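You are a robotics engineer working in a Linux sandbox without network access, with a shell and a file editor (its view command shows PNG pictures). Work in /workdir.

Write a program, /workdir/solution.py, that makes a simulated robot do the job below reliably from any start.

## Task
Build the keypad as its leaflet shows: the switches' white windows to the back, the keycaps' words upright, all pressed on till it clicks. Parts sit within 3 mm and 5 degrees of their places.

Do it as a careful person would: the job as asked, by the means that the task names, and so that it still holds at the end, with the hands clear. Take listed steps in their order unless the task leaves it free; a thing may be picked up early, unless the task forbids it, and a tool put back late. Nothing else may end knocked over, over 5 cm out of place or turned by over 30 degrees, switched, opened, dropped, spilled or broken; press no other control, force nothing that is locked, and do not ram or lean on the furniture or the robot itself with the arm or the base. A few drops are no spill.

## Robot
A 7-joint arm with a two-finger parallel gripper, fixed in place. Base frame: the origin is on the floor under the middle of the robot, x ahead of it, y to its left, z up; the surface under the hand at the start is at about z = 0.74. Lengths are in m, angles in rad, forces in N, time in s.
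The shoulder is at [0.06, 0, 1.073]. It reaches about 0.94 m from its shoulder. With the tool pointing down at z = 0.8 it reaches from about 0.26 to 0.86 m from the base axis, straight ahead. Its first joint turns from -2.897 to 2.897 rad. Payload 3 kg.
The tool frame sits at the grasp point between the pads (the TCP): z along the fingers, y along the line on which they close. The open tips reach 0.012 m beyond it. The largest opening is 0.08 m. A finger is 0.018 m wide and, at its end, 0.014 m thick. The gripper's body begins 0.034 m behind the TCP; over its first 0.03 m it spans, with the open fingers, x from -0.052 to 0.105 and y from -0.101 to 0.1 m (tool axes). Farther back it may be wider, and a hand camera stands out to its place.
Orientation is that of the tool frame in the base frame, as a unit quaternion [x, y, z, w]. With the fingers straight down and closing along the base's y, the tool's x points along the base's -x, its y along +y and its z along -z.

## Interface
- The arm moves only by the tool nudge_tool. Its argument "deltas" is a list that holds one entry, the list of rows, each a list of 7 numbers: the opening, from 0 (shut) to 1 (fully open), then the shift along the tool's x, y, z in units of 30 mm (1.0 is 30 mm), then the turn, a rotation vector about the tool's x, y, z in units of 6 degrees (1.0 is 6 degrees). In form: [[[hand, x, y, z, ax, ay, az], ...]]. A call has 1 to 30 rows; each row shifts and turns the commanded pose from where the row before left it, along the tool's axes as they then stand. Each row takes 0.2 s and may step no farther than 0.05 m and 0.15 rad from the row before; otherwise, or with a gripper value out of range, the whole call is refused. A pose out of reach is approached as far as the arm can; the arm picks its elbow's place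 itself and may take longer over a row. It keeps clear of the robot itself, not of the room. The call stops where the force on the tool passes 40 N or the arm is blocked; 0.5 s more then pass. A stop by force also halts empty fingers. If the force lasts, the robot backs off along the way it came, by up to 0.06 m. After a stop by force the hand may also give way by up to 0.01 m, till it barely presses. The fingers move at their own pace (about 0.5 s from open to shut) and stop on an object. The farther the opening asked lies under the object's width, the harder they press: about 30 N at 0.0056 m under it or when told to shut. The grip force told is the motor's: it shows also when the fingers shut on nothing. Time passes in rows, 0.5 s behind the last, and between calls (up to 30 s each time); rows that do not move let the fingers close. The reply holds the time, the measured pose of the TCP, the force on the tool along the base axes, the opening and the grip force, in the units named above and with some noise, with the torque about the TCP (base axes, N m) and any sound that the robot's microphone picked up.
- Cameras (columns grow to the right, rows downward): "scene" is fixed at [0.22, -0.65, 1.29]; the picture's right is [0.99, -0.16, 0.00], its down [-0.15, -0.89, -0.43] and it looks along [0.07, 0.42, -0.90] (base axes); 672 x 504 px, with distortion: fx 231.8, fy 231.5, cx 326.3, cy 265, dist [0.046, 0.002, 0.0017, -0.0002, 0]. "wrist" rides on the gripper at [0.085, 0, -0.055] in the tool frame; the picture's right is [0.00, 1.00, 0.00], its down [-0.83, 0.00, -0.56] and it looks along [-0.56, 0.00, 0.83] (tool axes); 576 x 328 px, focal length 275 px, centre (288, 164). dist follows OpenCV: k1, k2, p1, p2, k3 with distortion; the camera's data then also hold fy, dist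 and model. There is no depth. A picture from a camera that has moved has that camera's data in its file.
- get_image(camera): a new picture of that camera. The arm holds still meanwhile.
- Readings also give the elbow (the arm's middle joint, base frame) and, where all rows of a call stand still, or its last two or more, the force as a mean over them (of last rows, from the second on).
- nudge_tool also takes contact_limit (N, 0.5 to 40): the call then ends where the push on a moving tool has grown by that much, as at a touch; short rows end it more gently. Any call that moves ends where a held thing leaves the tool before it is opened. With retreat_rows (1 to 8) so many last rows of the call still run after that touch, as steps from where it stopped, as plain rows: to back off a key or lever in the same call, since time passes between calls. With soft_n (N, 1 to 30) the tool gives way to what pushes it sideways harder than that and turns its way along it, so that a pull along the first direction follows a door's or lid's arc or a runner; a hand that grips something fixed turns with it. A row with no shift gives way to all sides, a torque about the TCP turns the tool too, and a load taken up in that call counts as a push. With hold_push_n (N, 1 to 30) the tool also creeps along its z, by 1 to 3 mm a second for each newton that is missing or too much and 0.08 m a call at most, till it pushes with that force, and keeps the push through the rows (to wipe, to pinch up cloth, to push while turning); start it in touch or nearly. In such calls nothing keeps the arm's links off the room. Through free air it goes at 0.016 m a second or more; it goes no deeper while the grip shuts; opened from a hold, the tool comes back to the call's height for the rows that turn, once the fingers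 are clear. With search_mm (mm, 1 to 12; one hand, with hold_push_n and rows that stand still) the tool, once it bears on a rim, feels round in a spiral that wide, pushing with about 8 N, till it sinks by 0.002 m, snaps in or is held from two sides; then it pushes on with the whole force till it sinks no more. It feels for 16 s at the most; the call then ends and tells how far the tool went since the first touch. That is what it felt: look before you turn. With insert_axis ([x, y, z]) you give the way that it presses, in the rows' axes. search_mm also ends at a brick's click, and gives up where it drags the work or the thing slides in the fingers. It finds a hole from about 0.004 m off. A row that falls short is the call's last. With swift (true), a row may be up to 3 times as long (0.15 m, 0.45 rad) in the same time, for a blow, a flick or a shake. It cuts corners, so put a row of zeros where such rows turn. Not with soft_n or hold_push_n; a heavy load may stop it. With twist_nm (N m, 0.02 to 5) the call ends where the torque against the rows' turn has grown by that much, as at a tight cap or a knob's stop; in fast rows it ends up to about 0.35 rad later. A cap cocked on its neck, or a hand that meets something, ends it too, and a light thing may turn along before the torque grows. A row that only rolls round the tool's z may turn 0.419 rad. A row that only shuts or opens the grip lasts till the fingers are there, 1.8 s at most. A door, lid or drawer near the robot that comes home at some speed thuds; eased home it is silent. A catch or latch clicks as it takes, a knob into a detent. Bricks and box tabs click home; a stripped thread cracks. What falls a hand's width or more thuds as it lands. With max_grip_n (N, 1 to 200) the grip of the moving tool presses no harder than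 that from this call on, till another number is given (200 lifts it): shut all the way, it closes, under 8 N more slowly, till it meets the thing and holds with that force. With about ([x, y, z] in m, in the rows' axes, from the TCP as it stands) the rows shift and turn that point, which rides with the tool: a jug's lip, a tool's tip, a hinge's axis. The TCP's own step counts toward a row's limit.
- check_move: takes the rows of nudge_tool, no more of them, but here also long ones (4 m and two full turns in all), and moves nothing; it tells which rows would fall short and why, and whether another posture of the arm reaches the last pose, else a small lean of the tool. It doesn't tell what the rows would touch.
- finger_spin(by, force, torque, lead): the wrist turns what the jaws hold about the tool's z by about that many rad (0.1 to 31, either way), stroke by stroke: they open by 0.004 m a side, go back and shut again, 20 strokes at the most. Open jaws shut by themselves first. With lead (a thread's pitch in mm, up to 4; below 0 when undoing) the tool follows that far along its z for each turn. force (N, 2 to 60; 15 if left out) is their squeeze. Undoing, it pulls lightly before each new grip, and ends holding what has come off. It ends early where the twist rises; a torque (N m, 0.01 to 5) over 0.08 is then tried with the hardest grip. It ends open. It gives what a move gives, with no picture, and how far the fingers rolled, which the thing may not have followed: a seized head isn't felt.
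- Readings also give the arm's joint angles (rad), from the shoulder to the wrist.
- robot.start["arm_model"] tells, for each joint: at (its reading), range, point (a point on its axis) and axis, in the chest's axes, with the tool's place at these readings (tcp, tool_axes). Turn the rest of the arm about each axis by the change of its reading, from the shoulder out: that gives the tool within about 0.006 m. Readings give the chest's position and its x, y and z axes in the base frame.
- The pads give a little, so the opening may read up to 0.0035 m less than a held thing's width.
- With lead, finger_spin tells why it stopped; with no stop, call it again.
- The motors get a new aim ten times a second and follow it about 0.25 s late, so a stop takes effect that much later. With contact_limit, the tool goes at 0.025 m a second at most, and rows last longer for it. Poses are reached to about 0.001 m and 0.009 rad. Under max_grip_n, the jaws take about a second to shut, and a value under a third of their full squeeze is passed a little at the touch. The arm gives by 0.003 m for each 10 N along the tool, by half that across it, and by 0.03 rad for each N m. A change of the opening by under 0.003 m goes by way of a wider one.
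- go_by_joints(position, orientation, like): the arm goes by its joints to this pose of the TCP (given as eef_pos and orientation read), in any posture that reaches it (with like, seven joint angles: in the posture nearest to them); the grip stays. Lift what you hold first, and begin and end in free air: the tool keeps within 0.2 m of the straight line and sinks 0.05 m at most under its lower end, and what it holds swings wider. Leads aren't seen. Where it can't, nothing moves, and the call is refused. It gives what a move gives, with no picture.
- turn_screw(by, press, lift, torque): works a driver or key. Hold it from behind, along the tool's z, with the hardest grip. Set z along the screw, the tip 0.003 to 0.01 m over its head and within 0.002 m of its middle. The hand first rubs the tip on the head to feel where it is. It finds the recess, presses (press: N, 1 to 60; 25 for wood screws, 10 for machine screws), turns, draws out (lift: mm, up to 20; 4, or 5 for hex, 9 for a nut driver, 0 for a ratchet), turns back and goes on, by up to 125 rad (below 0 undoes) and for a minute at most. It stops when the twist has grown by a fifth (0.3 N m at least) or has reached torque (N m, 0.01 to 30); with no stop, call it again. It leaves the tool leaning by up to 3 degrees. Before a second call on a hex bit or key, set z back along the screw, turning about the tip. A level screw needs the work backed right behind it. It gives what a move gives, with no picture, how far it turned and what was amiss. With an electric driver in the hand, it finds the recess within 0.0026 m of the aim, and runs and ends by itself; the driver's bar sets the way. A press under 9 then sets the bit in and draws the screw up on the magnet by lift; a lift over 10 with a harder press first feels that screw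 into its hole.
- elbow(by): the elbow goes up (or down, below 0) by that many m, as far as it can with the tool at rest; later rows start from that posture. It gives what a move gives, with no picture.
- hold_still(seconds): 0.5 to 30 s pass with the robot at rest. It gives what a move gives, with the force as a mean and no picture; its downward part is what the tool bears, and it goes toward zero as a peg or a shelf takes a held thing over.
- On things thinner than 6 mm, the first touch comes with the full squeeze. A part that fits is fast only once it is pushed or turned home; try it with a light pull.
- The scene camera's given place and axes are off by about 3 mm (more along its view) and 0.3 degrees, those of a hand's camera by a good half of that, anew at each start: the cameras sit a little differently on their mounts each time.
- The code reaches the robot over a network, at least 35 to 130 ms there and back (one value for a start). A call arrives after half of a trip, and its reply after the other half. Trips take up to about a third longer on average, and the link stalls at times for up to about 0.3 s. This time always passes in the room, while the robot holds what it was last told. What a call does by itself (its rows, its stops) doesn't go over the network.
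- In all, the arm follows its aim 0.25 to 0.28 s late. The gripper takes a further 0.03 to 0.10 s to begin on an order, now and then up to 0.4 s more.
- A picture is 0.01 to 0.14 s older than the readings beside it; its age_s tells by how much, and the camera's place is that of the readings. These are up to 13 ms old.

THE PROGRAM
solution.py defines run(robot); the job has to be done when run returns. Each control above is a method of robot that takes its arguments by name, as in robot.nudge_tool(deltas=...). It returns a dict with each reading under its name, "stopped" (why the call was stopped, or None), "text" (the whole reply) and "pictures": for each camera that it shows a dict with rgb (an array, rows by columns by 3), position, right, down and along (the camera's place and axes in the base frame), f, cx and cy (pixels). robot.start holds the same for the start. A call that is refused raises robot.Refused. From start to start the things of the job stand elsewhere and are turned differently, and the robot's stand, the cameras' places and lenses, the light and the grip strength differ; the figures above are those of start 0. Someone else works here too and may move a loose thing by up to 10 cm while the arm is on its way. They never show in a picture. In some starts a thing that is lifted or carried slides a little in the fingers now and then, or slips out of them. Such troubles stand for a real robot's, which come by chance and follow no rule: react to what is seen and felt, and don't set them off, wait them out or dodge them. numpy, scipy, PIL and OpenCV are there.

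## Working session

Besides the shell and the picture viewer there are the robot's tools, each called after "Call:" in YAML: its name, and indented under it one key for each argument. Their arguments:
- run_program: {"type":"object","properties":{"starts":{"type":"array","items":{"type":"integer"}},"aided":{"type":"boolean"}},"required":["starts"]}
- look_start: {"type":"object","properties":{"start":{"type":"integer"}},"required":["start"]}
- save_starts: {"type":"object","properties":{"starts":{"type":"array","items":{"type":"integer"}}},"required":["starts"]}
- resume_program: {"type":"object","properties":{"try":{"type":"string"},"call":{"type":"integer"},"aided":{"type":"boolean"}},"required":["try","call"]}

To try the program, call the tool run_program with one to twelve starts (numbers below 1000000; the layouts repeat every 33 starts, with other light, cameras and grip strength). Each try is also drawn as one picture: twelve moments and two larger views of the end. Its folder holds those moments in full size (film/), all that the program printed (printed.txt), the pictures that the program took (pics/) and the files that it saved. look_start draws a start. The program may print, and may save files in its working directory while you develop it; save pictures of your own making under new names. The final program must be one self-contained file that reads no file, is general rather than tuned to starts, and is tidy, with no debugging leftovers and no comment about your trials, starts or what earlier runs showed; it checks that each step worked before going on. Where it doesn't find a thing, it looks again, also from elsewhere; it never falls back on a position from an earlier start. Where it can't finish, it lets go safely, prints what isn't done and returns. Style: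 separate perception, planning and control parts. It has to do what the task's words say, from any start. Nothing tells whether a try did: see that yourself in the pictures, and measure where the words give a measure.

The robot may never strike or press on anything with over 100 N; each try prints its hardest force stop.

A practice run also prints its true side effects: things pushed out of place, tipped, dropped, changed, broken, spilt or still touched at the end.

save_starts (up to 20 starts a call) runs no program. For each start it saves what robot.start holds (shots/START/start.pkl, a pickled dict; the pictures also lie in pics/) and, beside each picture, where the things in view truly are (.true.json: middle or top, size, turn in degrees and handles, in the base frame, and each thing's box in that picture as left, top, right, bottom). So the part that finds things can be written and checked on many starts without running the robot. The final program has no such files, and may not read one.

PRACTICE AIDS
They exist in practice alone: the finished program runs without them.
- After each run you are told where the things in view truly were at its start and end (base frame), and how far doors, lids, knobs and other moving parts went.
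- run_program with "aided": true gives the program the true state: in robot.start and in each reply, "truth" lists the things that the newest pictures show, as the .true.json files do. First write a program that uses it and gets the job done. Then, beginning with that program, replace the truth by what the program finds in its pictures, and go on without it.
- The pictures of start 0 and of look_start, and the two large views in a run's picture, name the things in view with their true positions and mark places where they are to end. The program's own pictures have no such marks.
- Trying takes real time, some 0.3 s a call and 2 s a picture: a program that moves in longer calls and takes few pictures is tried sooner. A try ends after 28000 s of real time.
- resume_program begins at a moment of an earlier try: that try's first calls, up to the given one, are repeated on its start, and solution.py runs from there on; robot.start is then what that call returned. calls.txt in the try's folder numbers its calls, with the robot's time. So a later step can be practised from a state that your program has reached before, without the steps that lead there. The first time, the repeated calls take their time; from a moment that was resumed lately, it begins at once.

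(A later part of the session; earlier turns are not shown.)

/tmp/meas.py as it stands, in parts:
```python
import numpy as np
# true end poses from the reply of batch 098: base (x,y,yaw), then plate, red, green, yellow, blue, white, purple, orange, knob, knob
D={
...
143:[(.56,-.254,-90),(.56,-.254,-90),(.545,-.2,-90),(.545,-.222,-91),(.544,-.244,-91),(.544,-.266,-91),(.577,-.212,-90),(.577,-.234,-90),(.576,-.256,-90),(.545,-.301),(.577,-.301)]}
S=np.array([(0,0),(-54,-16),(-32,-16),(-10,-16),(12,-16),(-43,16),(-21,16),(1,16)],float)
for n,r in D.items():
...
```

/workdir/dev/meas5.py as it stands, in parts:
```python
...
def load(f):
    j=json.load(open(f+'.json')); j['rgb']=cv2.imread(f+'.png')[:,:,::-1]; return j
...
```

Call:
run_program:
  starts: [190,191,192,193,194,195,196,197,198,199,200,201]

```text
start 190: the program ran to its end; ended at 2308 s after 1186 calls; force stops 0; side effects: none; picture: runs/103_start190/film.png
truly, at the start (base frame, m): keypad board middle [0.707, -0.074, 0.765], turned 49.0 degrees; switch plate middle [0.759, -0.054, 0.754], turned -90.0 degrees; key switch middle [0.669, 0.217, 0.749], turned 99.0 degrees; red keycap middle [0.352, -0.246, 0.745], turned 3.0 degrees; key switch middle [0.637, 0.051, 0.749], turned 7.0 degrees; green keycap middle [0.656, -0.209, 0.751], turned 153.0 degrees; key switch middle [0.575, 0.146, 0.754], turned -172.0 degrees; yellow keycap middle [0.777, 0.104, 0.745], turned -169.0 degrees; key switch middle [0.482, 0.066, 0.749], turned 97.0 degrees; blue keycap middle [0.454, -0.196, 0.745], turned -175.0 degrees; key switch middle [0.484, -0.087, 0.749], turned 45.0 degrees; white keycap middle [0.423, -0.001, 0.745], turned 91.0 degrees; key switch middle [0.471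, 0.009, 0.749], turned -130.0 degrees; purple keycap middle [0.399, -0.091, 0.745], turned -154.0 degrees; key switch middle [0.653, 0.267, 0.749], turned 143.0 degrees; orange keycap middle [0.747, -0.265, 0.745], turned 80.0 degrees
truly, at the end (base frame, m): keypad board middle [0.562, -0.055, 0.769], turned -91.0 degrees; switch plate middle [0.562, -0.055, 0.764], turned -92.0 degrees; key switch middle [0.579, -0.035, 0.768], turned -92.0 degrees; red keycap middle [0.547, -0.001, 0.779], turned -91.0 degrees; green keycap middle [0.547, -0.023, 0.779], turned -92.0 degrees; yellow keycap middle [0.546, -0.045, 0.779], turned -92.0 degrees; key switch middle [0.578, -0.057, 0.768], turned -92.0 degrees; blue keycap middle [0.546, -0.067, 0.779], turned -92.0 degrees; white keycap middle [0.579, -0.013, 0.779], turned -92.0 degrees; key switch middle [0.579, -0.013, 0.768], turned -92.0 degrees; purple keycap middle [0.579, -0.035, 0.779], turned -92.0 degrees; orange keycap middle [0.578, -0.057, 0.779], turned -92.0 degrees; knurled knob middle [0.545, -0.101, 0.779], turned 103.0 degrees; knurled knob middle [0.577, -0.102, 0.779], turned -44.0 degrees; keypad base middle [0.562, -0.055, 0.756], turned -91.0 degrees; plate rest middle [0.716, -0.057, 0.747], turned -89.0 degrees
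Trouble: the fingers met something beside the board.
Trouble: the board is no longer as it was seen.
The keypad is built.

start 191: the program ran to its end; ended at 1961 s after 1002 calls; force stops 0; side effects: none; picture: runs/103_start191/film.png
truly, at the start (base frame, m): keypad board middle [0.572, 0.472, 0.764], turned 151.0 degrees; switch plate middle [0.681, 0.463, 0.754], turned -45.0 degrees; key switch middle [0.366, 0.568, 0.749], turned 34.0 degrees; red keycap middle [0.698, 0.289, 0.751], turned -48.0 degrees; key switch middle [0.428, 0.61, 0.749], turned 172.0 degrees; green keycap middle [0.527, 0.221, 0.745], turned -43.0 degrees; key switch middle [0.302, 0.505, 0.749], turned 144.0 degrees; yellow keycap middle [0.466, 0.167, 0.745], turned -168.0 degrees; key switch middle [0.437, 0.256, 0.749], turned 131.0 degrees; blue keycap middle [0.51, 0.265, 0.745], turned 52.0 degrees; key switch middle [0.505, 0.553, 0.755], turned 130.0 degrees; white keycap middle [0.683, 0.092, 0.745], turned -16.0 degrees; key switch middle [0.506, 0.185, 0.749], turned 101.0 degrees; purple keycap middle [0.825, 0.303, 0.745], turned 114.0 degrees; key switch middle [0.656, 0.222, 0.755], turned -58.0 degrees; orange keycap middle [0.564, 0.202, 0.745], turned -59.0 degrees
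truly, at the end (base frame, m): keypad board middle [0.54, 0.321, 0.769], turned -45.0 degrees; switch plate middle [0.54, 0.321, 0.764], turned -45.0 degrees; red keycap middle [0.49, 0.348, 0.779], turned -45.0 degrees; green keycap middle [0.506, 0.332, 0.779], turned -45.0 degrees; yellow keycap middle [0.521, 0.317, 0.779], turned -45.0 degrees; blue keycap middle [0.537, 0.301, 0.779], turned -45.0 degrees; white keycap middle [0.521, 0.363, 0.779], turned -45.0 degrees; purple keycap middle [0.536, 0.347, 0.779], turned -44.0 degrees; orange keycap middle [0.552, 0.332, 0.779], turned -44.0 degrees; knurled knob middle [0.562, 0.277, 0.779], turned -92.0 degrees; knurled knob middle [0.584, 0.3, 0.779], turned -125.0 degrees; keypad base middle [0.54, 0.321, 0.756], turned -45.0 degrees; plate rest middle [0.652, 0.432, 0.747], turned -46.0 degrees; switch rack middle [0.463, 0.506, 0.746], turned -45.0 degrees; keycap board middle [0.717, 0.216, 0.743], turned -45.0 degrees; keypad leaflet middle [0.813, 0.549, 0.873], turned -44.0 degrees
Trouble: the arm was stopped on its way.
The keypad is built.

start 192: the program ran to its end; ended at 1860 s after 981 calls; force stops 0; side effects: none; picture: runs/103_start192/film.png
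truly, at the start (base frame, m): keypad board middle [0.697, -0.059, 0.762], turned 173.0 degrees; switch plate middle [0.759, -0.154, 0.754], turned -90.0 degrees; key switch middle [0.618, -0.13, 0.749], turned 98.0 degrees; red keycap middle [0.648, -0.387, 0.751], turned 25.0 degrees; key switch middle [0.399, 0.002, 0.749], turned -8.0 degrees; green keycap middle [0.437, -0.208, 0.745], turned -134.0 degrees; key switch middle [0.466, -0.031, 0.749], turned -94.0 degrees; yellow keycap middle [0.771, -0.339, 0.745], turned -85.0 degrees; key switch middle [0.444, 0.024, 0.749], turned -80.0 degrees; blue keycap middle [0.791, -0.266, 0.745], turned 97.0 degrees; key switch middle [0.728, 0.093, 0.755], turned -84.0 degrees; white keycap middle [0.684, -0.351, 0.751], turned 67.0 degrees; key switch middle [0.487, -0.251, 0.749], turned 5.0 degrees; purple keycap middle [0.801, -0.42, 0.745], turned 72.0 degrees; key switch middle [0.717, -0.307, 0.749], turned 0.0 degrees; orange keycap middle [0.456, -0.167, 0.745], turned -109.0 degrees
truly, at the end (base frame, m): keypad board middle [0.562, -0.155, 0.769], turned -91.0 degrees; switch plate middle [0.561, -0.155, 0.764], turned -91.0 degrees; red keycap middle [0.546, -0.101, 0.779], turned -91.0 degrees; key switch middle [0.578, -0.134, 0.768], turned -91.0 degrees; green keycap middle [0.546, -0.123, 0.779], turned -91.0 degrees; key switch middle [0.578, -0.112, 0.768], turned -91.0 degrees; yellow keycap middle [0.545, -0.145, 0.779], turned -92.0 degrees; blue keycap middle [0.545, -0.167, 0.779], turned -90.0 degrees; key switch middle [0.546, -0.101, 0.768], turned -91.0 degrees; white keycap middle [0.578, -0.112, 0.779], turned -91.0 degrees; key switch middle [0.577, -0.156, 0.768], turned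 -91.0 degrees; purple keycap middle [0.578, -0.134, 0.779], turned -91.0 degrees; orange keycap middle [0.577, -0.156, 0.779], turned -91.0 degrees; knurled knob middle [0.577, -0.201, 0.779], turned -174.0 degrees; knurled knob middle [0.545, -0.201, 0.779], turned 112.0 degrees; keypad base middle [0.561, -0.155, 0.756], turned -91.0 degrees
Trouble: the fingers met something beside the board.
The keypad is built.

start 193: the program ran to its end; ended at 1702 s after 925 calls; force stops 0; side effects: none; picture: runs/103_start193/film.png
truly, at the start (base frame, m): keypad board middle [0.696, -0.056, 0.764], turned -146.0 degrees; switch plate middle [0.752, -0.13, 0.754], turned -79.0 degrees; key switch middle [0.4, -0.18, 0.749], turned -177.0 degrees; red keycap middle [0.757, -0.36, 0.745], turned 180.0 degrees; key switch middle [0.468, -0.275, 0.749], turned -45.0 degrees; green keycap middle [0.405, -0.334, 0.745], turned 151.0 degrees; key switch middle [0.778, 0.07, 0.755], turned -104.0 degrees; yellow keycap middle [0.465, -0.157, 0.745], turned -19.0 degrees; key switch middle [0.691, 0.14, 0.749], turned 56.0 degrees; blue keycap middle [0.774, -0.286, 0.745], turned 7.0 degrees; key switch middle [0.385, -0.081, 0.749], turned -131.0 degrees; white keycap middle [0.468, -0.328, 0.745], turned -5.0 degrees; key switch middle [0.476, -0.046, 0.749], turned 153.0 degrees; purple keycap middle [0.66, -0.33, 0.751], turned 170.0 degrees; key switch middle [0.642, 0.178, 0.749], turned -94.0 degrees; orange keycap middle [0.735, -0.285, 0.745], turned 89.0 degrees
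truly, at the end (base frame, m): keypad board middle [0.564, -0.154, 0.769], turned -92.0 degrees; switch plate middle [0.564, -0.154, 0.764], turned -92.0 degrees; red keycap middle [0.549, -0.1, 0.779], turned -91.0 degrees; green keycap middle [0.549, -0.122, 0.779], turned -91.0 degrees; yellow keycap middle [0.548, -0.144, 0.779], turned -91.0 degrees; blue keycap middle [0.547, -0.166, 0.779], turned -92.0 degrees; white keycap middle [0.581, -0.112, 0.779], turned -91.0 degrees; purple keycap middle [0.58, -0.134, 0.779], turned -91.0 degrees; orange keycap middle [0.58, -0.156, 0.779], turned -91.0 degrees; knurled knob middle [0.579, -0.2, 0.779], turned 105.0 degrees; knurled knob middle [0.547, -0.199, 0.779], turned 102.0 degrees; keypad base middle [0.564, -0.154, 0.756], turned -92.0 degrees; plate rest middle [0.708, -0.139, 0.747], turned -80.0 degrees; keycap board middle [0.627, -0.347, 0.743], turned -90.0 degrees; switch rack middle [0.69, 0.031, 0.746], turned -89.0 degrees; keypad leaflet middle [0.912, -0.155, 0.873], turned -90.0 degrees
The keypad is built.

start 194: the program ran to its end; ended at 2269 s after 1161 calls; force stops 0; side effects: none; picture: runs/103_start194/film.png
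truly, at the start (base frame, m): keypad board middle [0.586, 0.076, 0.751], turned -6.0 degrees; switch plate middle [0.769, -0.213, 0.754], turned -91.0 degrees; key switch middle [0.476, -0.348, 0.749], turned -38.0 degrees; red keycap middle [0.486, -0.154, 0.745], turned -80.0 degrees; key switch middle [0.675, 0.015, 0.754], turned 0.0 degrees; green keycap middle [0.657, -0.346, 0.751], turned 130.0 degrees; key switch middle [0.55, -0.03, 0.754], turned -101.0 degrees; yellow keycap middle [0.714, -0.379, 0.749], turned 37.0 degrees; key switch middle [0.431, -0.17, 0.749], turned 19.0 degrees; blue keycap middle [0.388, -0.365, 0.745], turned 160.0 degrees; key switch middle [0.653, -0.092, 0.749], turned -77.0 degrees; white keycap middle [0.515, -0.334, 0.745], turned 44.0 degrees; key switch middle [0.63, -0.005, 0.755], turned 64.0 degrees; purple keycap middle [0.539, -0.418, 0.75], turned 154.0 degrees; key switch middle [0.742, -0.052, 0.755], turned -109.0 degrees; orange keycap middle [0.43, -0.249, 0.745], turned 44.0 degrees
truly, at the end (base frame, m): keypad board middle [0.562, -0.204, 0.769], turned -91.0 degrees; switch plate middle [0.562, -0.204, 0.764], turned -91.0 degrees; red keycap middle [0.546, -0.15, 0.779], turned -91.0 degrees; green keycap middle [0.546, -0.172, 0.779], turned -91.0 degrees; yellow keycap middle [0.546, -0.194, 0.779], turned -91.0 degrees; blue keycap middle [0.545, -0.216, 0.779], turned -91.0 degrees; white keycap middle [0.578, -0.162, 0.779], turned -91.0 degrees; purple keycap middle [0.578, -0.184, 0.779], turned -91.0 degrees; orange keycap middle [0.578, -0.206, 0.779], turned -91.0 degrees; knurled knob middle [0.577, -0.25, 0.779], turned -137.0 degrees; knurled knob middle [0.545, -0.25, 0.779],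 turned 60.0 degrees; keypad base middle [0.562, -0.204, 0.756], turned -91.0 degrees; plate rest middle [0.725, -0.213, 0.747], turned -91.0 degrees; switch rack middle [0.635, -0.02, 0.746], turned -90.0 degrees; keycap board middle [0.627, -0.396, 0.743], turned -86.0 degrees; keypad leaflet middle [0.921, -0.247, 0.873], turned -90.0 degrees
Trouble: the fingers met something beside the switch.
Trouble: the fingers met something beside the switch.
The keypad is built.

start 195: the program ran to its end; ended at 1936 s after 961 calls; force stops 1, the hardest at 40 N; side effects: none; picture: runs/103_start195/film.png
truly, at the start (base frame, m): keypad board middle [0.596, 0.541, 0.767], turned 139.0 degrees; switch plate middle [0.587, 0.534, 0.754], turned -39.0 degrees; key switch middle [0.318, 0.393, 0.749], turned -111.0 degrees; red keycap middle [0.454, 0.263, 0.745], turned 83.0 degrees; key switch middle [0.45, 0.646, 0.755], turned -76.0 degrees; green keycap middle [0.526, 0.176, 0.751], turned -9.0 degrees; yellow keycap middle [0.382, 0.369, 0.745], turned 86.0 degrees; blue keycap middle [0.431, 0.338, 0.745], turned 61.0 degrees; key switch middle [0.752, 0.326, 0.749], turned 84.0 degrees; white keycap middle [0.601, 0.137, 0.751], turned 130.0 degrees; key switch middle [0.358, 0.449, 0.749], turned 119.0 degrees; purple keycap middle [0.638, 0.367, 0.745], turned -160.0 degrees; key switch middle [0.61, 0.342, 0.749], turned 60.0 degrees; orange keycap middle [0.569, 0.228, 0.751], turned -4.0 degrees; knurled knob middle [0.694, 0.316, 0.748], turned -54.0 degrees; knurled knob middle [0.809, 0.39, 0.748], turned -30.0 degrees
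truly, at the end (base frame, m): keypad board middle [0.471, 0.393, 0.769], turned -46.0 degrees; switch plate middle [0.47, 0.393, 0.764], turned -46.0 degrees; red keycap middle [0.421, 0.421, 0.779], turned -46.0 degrees; green keycap middle [0.437, 0.405, 0.779], turned -46.0 degrees; yellow keycap middle [0.452, 0.389, 0.779], turned -46.0 degrees; blue keycap middle [0.467, 0.373, 0.779], turned -45.0 degrees; white keycap middle [0.452, 0.435, 0.779], turned -46.0 degrees; purple keycap middle [0.467, 0.419, 0.779], turned -46.0 degrees; orange keycap middle [0.483, 0.404, 0.779], turned -46.0 degrees; knurled knob middle [0.514, 0.371, 0.779], turned 3.0 degrees; knurled knob middle [0.491, 0.349, 0.779], turned -61.0 degrees; keypad base middle [0.47, 0.393, 0.756], turned -46.0 degrees; plate rest middle [0.561, 0.498, 0.747], turned -40.0 degrees; keycap board middle [0.581, 0.219, 0.743], turned -42.0 degrees; switch rack middle [0.365, 0.599, 0.746], turned -37.0 degrees; keypad leaflet middle [0.727, 0.65, 0.873], turned -45.0 degrees
The keypad is built.

start 196: the program ran to its end; ended at 2911 s after 1528 calls; force stops 0; side effects: none; picture: runs/103_start196/film.png
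truly, at the start (base frame, m): keypad board middle [0.615, 0.519, 0.768], turned 116.0 degrees; switch plate middle [0.645, 0.498, 0.754], turned -44.0 degrees; key switch middle [0.269, 0.478, 0.749], turned -96.0 degrees; red keycap middle [0.822, 0.356, 0.745], turned -32.0 degrees; key switch middle [0.459, 0.319, 0.749], turned 50.0 degrees; green keycap middle [0.655, 0.224, 0.751], turned 86.0 degrees; key switch middle [0.367, 0.275, 0.749], turned 169.0 degrees; yellow keycap middle [0.532, 0.146, 0.745], turned -67.0 degrees; key switch middle [0.407, 0.33, 0.749], turned -131.0 degrees; blue keycap middle [0.651, 0.346, 0.751], turned 46.0 degrees; key switch middle [0.359, 0.547, 0.755], turned 61.0 degrees; white keycap middle [0.772, 0.294, 0.751], turned 157.0 degrees; key switch middle [0.398, 0.419, 0.749], turned 45.0 degrees; purple keycap middle [0.463, 0.21, 0.745], turned -24.0 degrees; key switch middle [0.539, 0.621, 0.749], turned -13.0 degrees; orange keycap middle [0.789, 0.396, 0.745], turned 108.0 degrees
truly, at the end (base frame, m): keypad board middle [0.507, 0.36, 0.769], turned -47.0 degrees; switch plate middle [0.507, 0.359, 0.764], turned -47.0 degrees; red keycap middle [0.459, 0.388, 0.779], turned -47.0 degrees; green keycap middle [0.474, 0.372, 0.779], turned -46.0 degrees; yellow keycap middle [0.489, 0.356, 0.779], turned -47.0 degrees; blue keycap middle [0.504, 0.34, 0.779], turned -47.0 degrees; white keycap middle [0.49, 0.402, 0.779], turned -47.0 degrees; purple keycap middle [0.505, 0.386, 0.779], turned -46.0 degrees; orange keycap middle [0.52, 0.37, 0.779], turned -46.0 degrees; knurled knob middle [0.527, 0.315, 0.779], turned -172.0 degrees; knurled knob middle [0.551, 0.337, 0.779], turned 28.0 degrees;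 keypad base middle [0.507, 0.359, 0.756], turned -47.0 degrees; plate rest middle [0.616, 0.467, 0.747], turned -45.0 degrees; keycap board middle [0.687, 0.28, 0.743], turned -39.0 degrees; switch rack middle [0.428, 0.541, 0.746], turned -45.0 degrees; keypad leaflet middle [0.763, 0.614, 0.873], turned -45.0 degrees
Trouble: the yellow keycap does not come to lie right.
Trouble: the green keycap does not come to lie right.
The keypad is built.

start 197: the program ran to its end; ended at 1684 s after 868 calls; force stops 0; side effects: none; picture: runs/103_start197/film.png
truly, at the start (base frame, m): keypad board middle [0.732, -0.232, 0.765], turned -54.0 degrees; switch plate middle [0.76, -0.205, 0.754], turned -92.0 degrees; key switch middle [0.555, -0.347, 0.755], turned -13.0 degrees; red keycap middle [0.733, -0.339, 0.745], turned -82.0 degrees; key switch middle [0.727, -0.097, 0.749], turned 119.0 degrees; green keycap middle [0.435, -0.461, 0.745], turned -156.0 degrees; key switch middle [0.558, -0.041, 0.748], turned -6.0 degrees; yellow keycap middle [0.612, -0.31, 0.745], turned 180.0 degrees; key switch middle [0.697, -0.031, 0.755], turned -169.0 degrees; blue keycap middle [0.416, -0.224, 0.745], turned -90.0 degrees; key switch middle [0.76, 0.023, 0.755], turned 105.0 degrees; white keycap middle [0.649, -0.346, 0.751], turned -85.0 degrees; key switch middle [0.429, -0.061, 0.749], turned -1.0 degrees; purple keycap middle [0.778, -0.456, 0.745], turned 131.0 degrees; key switch middle [0.515, 0.082, 0.749], turned 52.0 degrees; orange keycap middle [0.49, -0.134, 0.745], turned 179.0 degrees
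truly, at the end (base frame, m): keypad board middle [0.562, -0.205, 0.769], turned -91.0 degrees; switch plate middle [0.562, -0.204, 0.764], turned -91.0 degrees; red keycap middle [0.547, -0.15, 0.779], turned -91.0 degrees; green keycap middle [0.546, -0.172, 0.779], turned -90.0 degrees; yellow keycap middle [0.546, -0.194, 0.779], turned -88.0 degrees; blue keycap middle [0.546, -0.216, 0.779], turned -91.0 degrees; white keycap middle [0.579, -0.162, 0.779], turned -91.0 degrees; purple keycap middle [0.578, -0.184, 0.779], turned -90.0 degrees; orange keycap middle [0.578, -0.206, 0.779], turned -90.0 degrees; knurled knob middle [0.545, -0.25, 0.779], turned 151.0 degrees; knurled knob middle [0.577, -0.251, 0.779], turned 138.0 degrees; keypad base middle [0.562, -0.204, 0.756], turned -91.0 degrees; plate rest middle [0.716, -0.205, 0.747], turned -92.0 degrees; keycap board middle [0.61, -0.405, 0.743], turned -90.0 degrees; switch rack middle [0.689, 0.005, 0.746], turned -88.0 degrees; keypad leaflet middle [0.919, -0.241, 0.873], turned -91.0 degrees
The keypad is built.

start 198: the program ran to its end; ended at 2463 s after 1211 calls; force stops 0; side effects: none; picture: runs/103_start198/film.png
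truly, at the start (base frame, m): keypad board middle [0.366, -0.615, 0.765], turned -82.0 degrees; switch plate middle [0.423, -0.637, 0.754], turned -136.0 degrees; key switch middle [0.58, -0.518, 0.749], turned 51.0 degrees; red keycap middle [0.189, -0.777, 0.751], turned 35.0 degrees; key switch middle [0.365, -0.291, 0.749], turned 136.0 degrees; green keycap middle [0.324, -0.37, 0.745], turned -94.0 degrees; key switch middle [0.424, -0.468, 0.755], turned -101.0 degrees; yellow keycap middle [0.131, -0.659, 0.751], turned -86.0 degrees; key switch middle [0.542, -0.47, 0.755], turned -155.0 degrees; blue keycap middle [0.182, -0.523, 0.745], turned -43.0 degrees; key switch middle [0.256, -0.697, 0.755], turned -23.0 degrees; white keycap middle [0.17, -0.593, 0.751], turned 5.0 degrees; key switch middle [0.579, -0.444, 0.749], turned -65.0 degrees; purple keycap middle [0.077, -0.628, 0.745], turned -69.0 degrees; key switch middle [0.206, -0.48, 0.749], turned -36.0 degrees; orange keycap middle [0.098, -0.421, 0.745], turned -41.0 degrees
truly, at the end (base frame, m): switch plate middle [0.287, -0.506, 0.764], turned -136.0 degrees; red keycap middle [0.314, -0.457, 0.779], turned -136.0 degrees; green keycap middle [0.299, -0.472, 0.779], turned -136.0 degrees; yellow keycap middle [0.283, -0.488, 0.779], turned -136.0 degrees; blue keycap middle [0.267, -0.503, 0.779], turned -136.0 degrees; white keycap middle [0.329, -0.487, 0.779], turned -136.0 degrees; purple keycap middle [0.313, -0.503, 0.779], turned -136.0 degrees; orange keycap middle [0.297, -0.518, 0.779], turned -135.0 degrees; knurled knob middle [0.243, -0.527, 0.779], turned -133.0 degrees; knurled knob middle [0.265, -0.55, 0.779], turned 103.0 degrees; keypad base middle [0.287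, -0.506, 0.756], turned -136.0 degrees; plate rest middle [0.394, -0.606, 0.747], turned -137.0 degrees; switch rack middle [0.456, -0.448, 0.746], turned -137.0 degrees; keycap board middle [0.18, -0.682, 0.743], turned -135.0 degrees; keypad leaflet middle [0.534, -0.748, 0.873], turned -134.0 degrees; copper heat sink middle [0.097, -0.782, 0.756], turned -135.0 degrees
Trouble: the arm was stopped on its way.
Trouble: the arm was stopped on its way.
Trouble: the fingers met something beside the switch.
Trouble: the arm was stopped on its way.
Trouble: the fingers met something beside the switch.
Trouble: the arm was stopped on its way.
Trouble: the arm was stopped on its way.
Trouble: the arm was stopped on its way.
The keypad is built.

start 199: the program ran to its end; ended at 1936 s after 1010 calls; force stops 0; side effects: none; picture: runs/103_start199/film.png
truly, at the start (base frame, m): keypad board middle [0.365, -0.584, 0.764], turned -135.0 degrees; switch plate middle [0.428, -0.646, 0.754], turned -135.0 degrees; key switch middle [0.151, -0.459, 0.749], turned -43.0 degrees; red keycap middle [0.083, -0.682, 0.751], turned 36.0 degrees; key switch middle [0.214, -0.585, 0.749], turned 56.0 degrees; green keycap middle [0.302, -0.357, 0.745], turned 96.0 degrees; key switch middle [0.53, -0.5, 0.755], turned 160.0 degrees; yellow keycap middle [0.014, -0.585, 0.745], turned -165.0 degrees; key switch middle [0.195, -0.404, 0.749], turned 105.0 degrees; blue keycap middle [0.326, -0.764, 0.745], turned 178.0 degrees; key switch middle [0.227, -0.365, 0.749], turned 52.0 degrees; white keycap middle [0.286, -0.74, 0.745], turned 122.0 degrees; key switch middle [0.387, -0.201, 0.749], turned -57.0 degrees; purple keycap middle [0.267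, -0.392, 0.745], turned -42.0 degrees; key switch middle [0.546, -0.536, 0.749], turned -89.0 degrees; orange keycap middle [0.148, -0.662, 0.751], turned 148.0 degrees
truly, at the end (base frame, m): keypad board middle [0.288, -0.507, 0.769], turned -136.0 degrees; switch plate middle [0.288, -0.507, 0.764], turned -136.0 degrees; key switch middle [0.314, -0.504, 0.768], turned -135.0 degrees; red keycap middle [0.315, -0.458, 0.779], turned -136.0 degrees; green keycap middle [0.299, -0.473, 0.779], turned -136.0 degrees; key switch middle [0.298, -0.519, 0.768], turned -136.0 degrees; yellow keycap middle [0.284, -0.488, 0.779], turned -135.0 degrees; blue keycap middle [0.268, -0.504, 0.779], turned -136.0 degrees; white keycap middle [0.33, -0.488, 0.779], turned -136.0 degrees; key switch middle [0.33, -0.488, 0.768], turned -135.0 degrees; purple keycap middle [0.314, -0.504, 0.779], turned -136.0 degrees; orange keycap middle [0.298, -0.519, 0.779], turned -136.0 degrees; knurled knob middle [0.244, -0.528, 0.779], turned -98.0 degrees; knurled knob middle [0.266, -0.551, 0.779], turned -178.0 degrees; keypad base middle [0.288, -0.507, 0.756], turned -136.0 degrees; plate rest middle [0.396, -0.615, 0.747], turned -135.0 degrees
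Trouble: the arm was stopped on its way.
The keypad is built.

start 200: the program ran to its end; ended at 2428 s after 1203 calls; force stops 0; side effects: none; picture: runs/103_start200/film.png
truly, at the start (base frame, m): keypad board middle [0.362, -0.667, 0.765], turned 79.0 degrees; switch plate middle [0.428, -0.646, 0.754], turned -135.0 degrees; key switch middle [0.381, -0.287, 0.749], turned 44.0 degrees; red keycap middle [0.31, -0.813, 0.745], turned 129.0 degrees; key switch middle [0.525, -0.286, 0.749], turned 86.0 degrees; green keycap middle [0.194, -0.468, 0.745], turned 93.0 degrees; key switch middle [0.53, -0.497, 0.755], turned 66.0 degrees; yellow keycap middle [0.126, -0.558, 0.745], turned 44.0 degrees; key switch middle [0.257, -0.266, 0.749], turned 146.0 degrees; blue keycap middle [0.227, -0.759, 0.749], turned 44.0 degrees; key switch middle [0.336, -0.368, 0.749], turned -112.0 degrees; white keycap middle [0.148, -0.514, 0.745], turned -62.0 degrees; key switch middle [0.507, -0.569, 0.749], turned 49.0 degrees; purple keycap middle [0.271, -0.79, 0.745], turned -54.0 degrees; key switch middle [0.621, -0.402, 0.749], turned 58.0 degrees; orange keycap middle [0.245, -0.695, 0.751], turned -160.0 degrees
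truly, at the end (base frame, m): switch plate middle [0.287, -0.506, 0.764], turned -136.0 degrees; red keycap middle [0.315, -0.457, 0.779], turned -136.0 degrees; green keycap middle [0.299, -0.472, 0.779], turned -135.0 degrees; yellow keycap middle [0.283, -0.488, 0.779], turned -135.0 degrees; blue keycap middle [0.268, -0.503, 0.779], turned -136.0 degrees; white keycap middle [0.329, -0.487, 0.779], turned -135.0 degrees; purple keycap middle [0.314, -0.503, 0.779], turned -135.0 degrees; orange keycap middle [0.298, -0.518, 0.779], turned -136.0 degrees; knurled knob middle [0.243, -0.527, 0.779], turned 180.0 degrees; knurled knob middle [0.266, -0.55, 0.779], turned 120.0 degrees; keypad base middle [0.287, -0.506, 0.756], turned -136.0 degrees; plate rest middle [0.387, -0.599, 0.747], turned -135.0 degrees; switch rack middle [0.47, -0.428, 0.746], turned -135.0 degrees; keycap board middle [0.18, -0.682, 0.743], turned -135.0 degrees; keypad leaflet middle [0.565, -0.721, 0.873], turned -134.0 degrees; copper heat sink middle [0.097, -0.782, 0.756], turned -135.0 degrees
Trouble: the arm was stopped on its way.
Trouble: the yellow keycap does not come to lie right.
The keypad is built.

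start 201: the program ran to its end; ended at 1614 s after 843 calls; force stops 0; side effects: none; picture: runs/103_start201/film.png
truly, at the start (base frame, m): keypad board middle [0.694, -0.142, 0.756], turned -2.0 degrees; switch plate middle [0.764, -0.054, 0.759], turned -90.0 degrees; key switch middle [0.523, 0.152, 0.755], turned 107.0 degrees; red keycap middle [0.795, -0.215, 0.745], turned 119.0 degrees; key switch middle [0.437, -0.033, 0.749], turned -176.0 degrees; green keycap middle [0.743, -0.223, 0.745], turned -174.0 degrees; key switch middle [0.766, 0.065, 0.749], turned -104.0 degrees; yellow keycap middle [0.599, -0.208, 0.751], turned -132.0 degrees; key switch middle [0.784, 0.114, 0.749], turned 128.0 degrees; blue keycap middle [0.791, -0.302, 0.745], turned -34.0 degrees; key switch middle [0.464, 0.227, 0.749], turned 44.0 degrees; white keycap middle [0.421, -0.1, 0.745], turned -72.0 degrees; key switch middle [0.521, 0.237, 0.749], turned 7.0 degrees; purple keycap middle [0.746, -0.3, 0.745], turned -75.0 degrees; key switch middle [0.6, 0.081, 0.755], turned 134.0 degrees; orange keycap middle [0.483, -0.078, 0.745], turned -73.0 degrees
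truly, at the end (base frame, m): keypad board middle [0.56, -0.055, 0.769], turned -90.0 degrees; switch plate middle [0.56, -0.055, 0.764], turned -90.0 degrees; red keycap middle [0.545, -0.001, 0.779], turned -91.0 degrees; green keycap middle [0.544, -0.023, 0.779], turned -90.0 degrees; yellow keycap middle [0.544, -0.045, 0.779], turned -91.0 degrees; blue keycap middle [0.544, -0.067, 0.779], turned -91.0 degrees; white keycap middle [0.577, -0.012, 0.779], turned -91.0 degrees; purple keycap middle [0.576, -0.034, 0.779], turned -91.0 degrees; orange keycap middle [0.576, -0.056, 0.779], turned -90.0 degrees; knurled knob middle [0.544, -0.101, 0.779], turned -64.0 degrees; knurled knob middle [0.576, -0.101, 0.779], turned -80.0 degrees; keypad base middle [0.56, -0.055, 0.756], turned -90.0 degrees; plate rest middle [0.721, -0.055, 0.747], turned -90.0 degrees; switch rack middle [0.626, 0.123, 0.746], turned -92.0 degrees; keycap board middle [0.61, -0.255, 0.743], turned -90.0 degrees; keypad leaflet middle [0.924, -0.055, 0.873], turned -90.0 degrees
The keypad is built.
```

```bash
cd /workdir && python3 - <<'EOF'
import re
s=open('/tmp/meas.py').read()
D='''D={
190:[(.562,-.055,-91),(.562,-.055,-92),(.547,-.001,-91),(.547,-.023,-92),(.546,-.045,-92),(.546,-.067,-92),(.579,-.013,-92),(.579,-.035,-92),(.578,-.057,-92),(.545,-.101),(.577,-.102)],
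191:[(.54,.321,-45),(.54,.321,-45),(.49,.348,-45),(.506,.332,-45),(.521,.317,-45),(.537,.301,-45),(.521,.363,-45),(.536,.347,-44),(.552,.332,-44),(.562,.277),(.584,.3)],
192:[(.561,-.155,-91),(.561,-.155,-91),(.546,-.101,-91),(.546,-.123,-91),(.545,-.145,-92),(.545,-.167,-90),(.578,-.112,-91),(.578,-.134,-91),(.577,-.156,-91),(.577,-.201),(.545,-.201)],
193:[(.564,-.154,-92),(.564,-.154,-92),(.549,-.1,-91),(.549,-.122,-91),(.548,-.144,-91),(.547,-.166,-92),(.581,-.112,-91),(.58,-.134,-91),(.58,-.156,-91),(.579,-.2),(.547,-.199)],
194:[(.562,-.204,-91),(.562,-.204,-91),(.546,-.15,-91),(.546,-.172,-91),(.546,-.194,-91),(.545,-.216,-91),(.578,-.162,-91),(.578,-.184,-91),(.578,-.206,-91),(.577,-.25),(.545,-.25)],
195:[(.47,.393,-46),(.47,.393,-46),(.421,.421,-46),(.437,.405,-46),(.452,.389,-46),(.467,.373,-45),(.452,.435,-46),(.467,.419,-46),(.483,.404,-46),(.514,.371),(.491,.349)],
196:[(.507,.359,-47),(.507,.359,-47),(.459,.388,-47),(.474,.372,-46),(.489,.356,-47),(.504,.34,-47),(.49,.402,-47),(.505,.386,-46),(.52,.37,-46),(.527,.315),(.551,.337)],
197:[(.562,-.204,-91),(.562,-.204,-91),(.547,-.15,-91),(.546,-.172,-90),(.546,-.194,-88),(.546,-.216,-91),(.579,-.162,-91),(.578,-.184,-90),(.578,-.206,-90),(.545,-.25),(.577,-.251)],
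198:[(.287,-.506,-136),(.287,-.506,-136),(.314,-.457,-136),(.299,-.472,-136),(.283,-.488,-136),(.267,-.503,-136),(.329,-.487,-136),(.313,-.503,-136),(.297,-.518,-135),(.243,-.527),(.265,-.55)],
199:[(.288,-.507,-136),(.288,-.507,-136),(.315,-.458,-136),(.299,-.473,-136),(.284,-.488,-135),(.268,-.504,-136),(.33,-.488,-136),(.314,-.504,-136),(.298,-.519,-136),(.244,-.528),(.266,-.551)],
200:[(.287,-.506,-136),(.287,-.506,-136),(.315,-.457,-136),(.299,-.472,-135),(.283,-.488,-135),(.268,-.503,-136),(.329,-.487,-135),(.314,-.503,-135),(.298,-.518,-136),(.243,-.527),(.266,-.55)],
201:[(.56,-.055,-90),(.56,-.055,-90),(.545,-.001,-91),(.544,-.023,-90),(.544,-.045,-91),(.544,-.067,-91),(.577,-.012,-91),(.576,-.034,-91),(.576,-.056,-90),(.544,-.101),(.576,-.101)]}
'''
exec('import numpy as np\n'+D+s[s.index('S=np.array'):])
EOF
python3 - <<'EOF'
import cv2,glob,json,numpy as np,os
B={190:(.562,-.055,-91),191:(.54,.321,-45),192:(.561,-.155,-91),193:(.564,-.154,-92),194:(.562,-.204,-91),195:(.47,.393,-46),196:(.507,.359,-47),197:(.562,-.204,-91),198:(.287,-.506,-136),199:(.288,-.507,-136),200:(.287,-.506,-136),201:(.56,-.055,-90)}
K=[(-54,-16),(-43,16),(-32,-16),(-21,16),(-10,-16),(1,16),(12,-16)]
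def ortho(f,b,z):
    j=json.load(open(f[:-3]+'json')); a=np.radians(b[2])
    u,v=np.meshgrid(np.arange(-76,76,.46),np.arange(34,-34,-.46))
    P=np.stack([b[0]+(u*np.cos(a)-v*np.sin(a))/1e3,b[1]+(u*np.sin(a)+v*np.cos(a))/1e3,u*0+z],-1)-j['position']
    d=P@j['along']
    if d.min()<0.03 or d.mean()>0.3: return None
    x=j['cx']+j['f']*(P@j['right'])/d; y=j['cy']+j['f']*(P@j['down'])/d
    if ((x>0)&(x<575)&(y>0)&(y<327)).mean()<0.8: return None
    return cv2.remap(cv2.imread(f),x.astype('f4'),y.astype('f4'),cv2.INTER_CUBIC)
rows=[]
for n,b in B.items():
    fs=sorted(glob.glob(f'/workdir/runs/103_start{n}/pics/*_wrist.png'),key=lambda f:int(os.path.basename(f).split('_')[0]))
    best=(-1,None)
    for f in fs:
        o=ortho(f,b,.773)
        if o is None: continue
        h=cv2.cvtColor(o,cv2.COLOR_BGR2HSV); teal=(h[...,0]>78)&(h[...,0]<100)&(h[...,1]>110)&(h[...,2]>45)
        sc=min(teal[int((34-y-5)/.46):int((34-y+5)/.46),int((x+76-5)/.46):int((x+76+5)/.46)].mean() for x,y in K)
        if sc>best[0]: best=(sc,o)
    last=next(o for o in (ortho(f,b,.7845) for f in fs[::-1]) if o is not None)
    im=((np.hstack([best[1],last])/255)**.75*255).astype('u1'); cv2.putText(im,str(n),(2,12),0,.45,(0,0,255)); rows.append(im)
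cv2.imwrite('/tmp/end103.png',np.vstack([np.hstack(rows[i:i+2]) for i in range(0,12,2)]))
EOF
for n in 195 196; do echo $n $(grep -c hold_still runs/103_start$n/calls.txt); done; cmp solution.py runs/103_start201/solution.py && echo final-unchanged
```

```text
190 worst offset 1.0 mm worst turn 1 knobs on both shafts True
191 worst offset 0.8 mm worst turn 1 knobs on both shafts True
192 worst offset 0.9 mm worst turn 1 knobs on both shafts True
193 worst offset 1.0 mm worst turn 1 knobs on both shafts True
194 worst offset 1.0 mm worst turn 0 knobs on both shafts True
195 worst offset 1.0 mm worst turn 1 knobs on both shafts True
196 worst offset 1.2 mm worst turn 1 knobs on both shafts True
197 worst offset 0.8 mm worst turn 3 knobs on both shafts True
198 worst offset 0.7 mm worst turn 1 knobs on both shafts True
199 worst offset 0.9 mm worst turn 1 knobs on both shafts True
200 worst offset 1.1 mm worst turn 1 knobs on both shafts True
201 worst offset 1.0 mm worst turn 1 knobs on both shafts True
195 13
196 5
final-unchanged
```

View /tmp/end103.png

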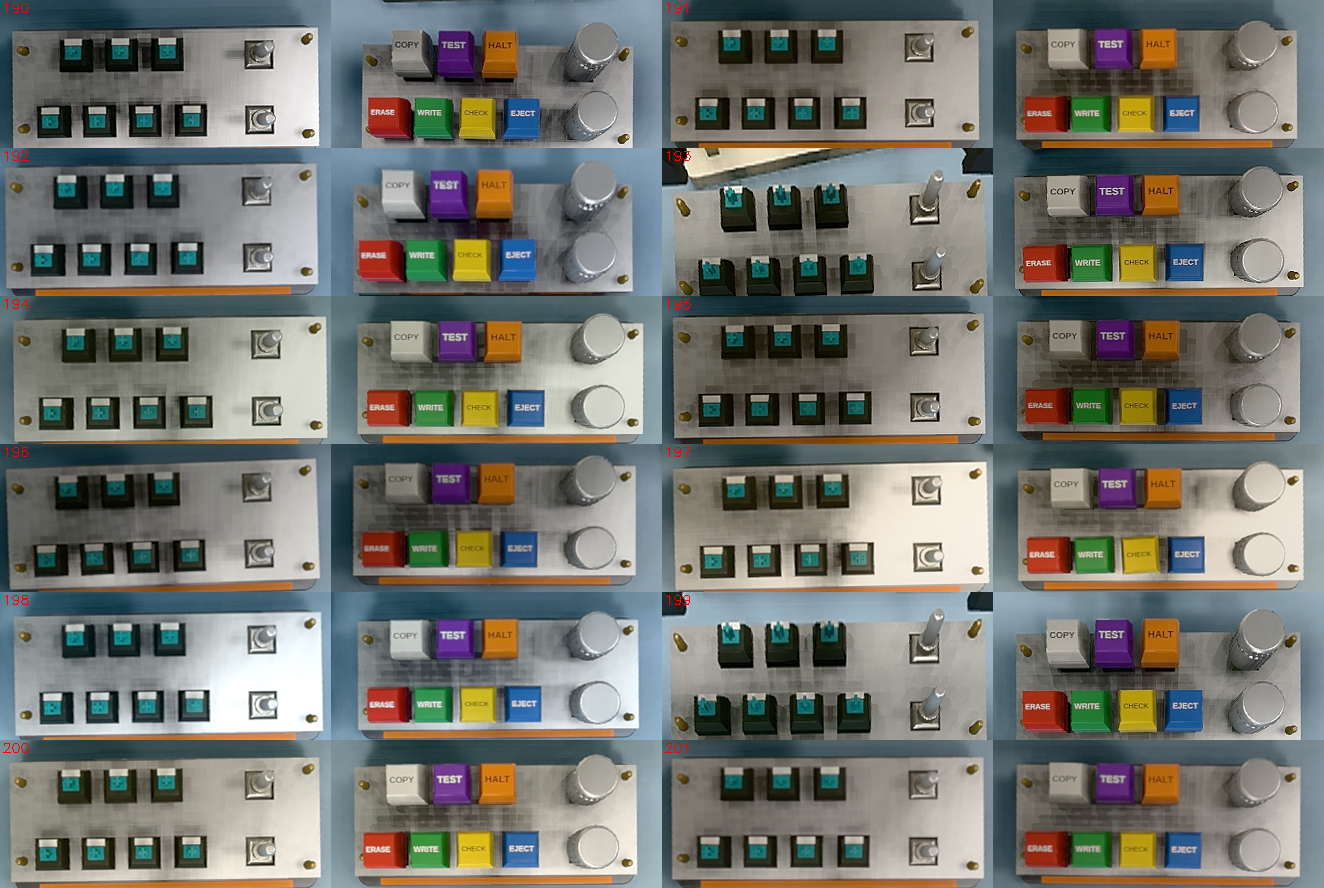

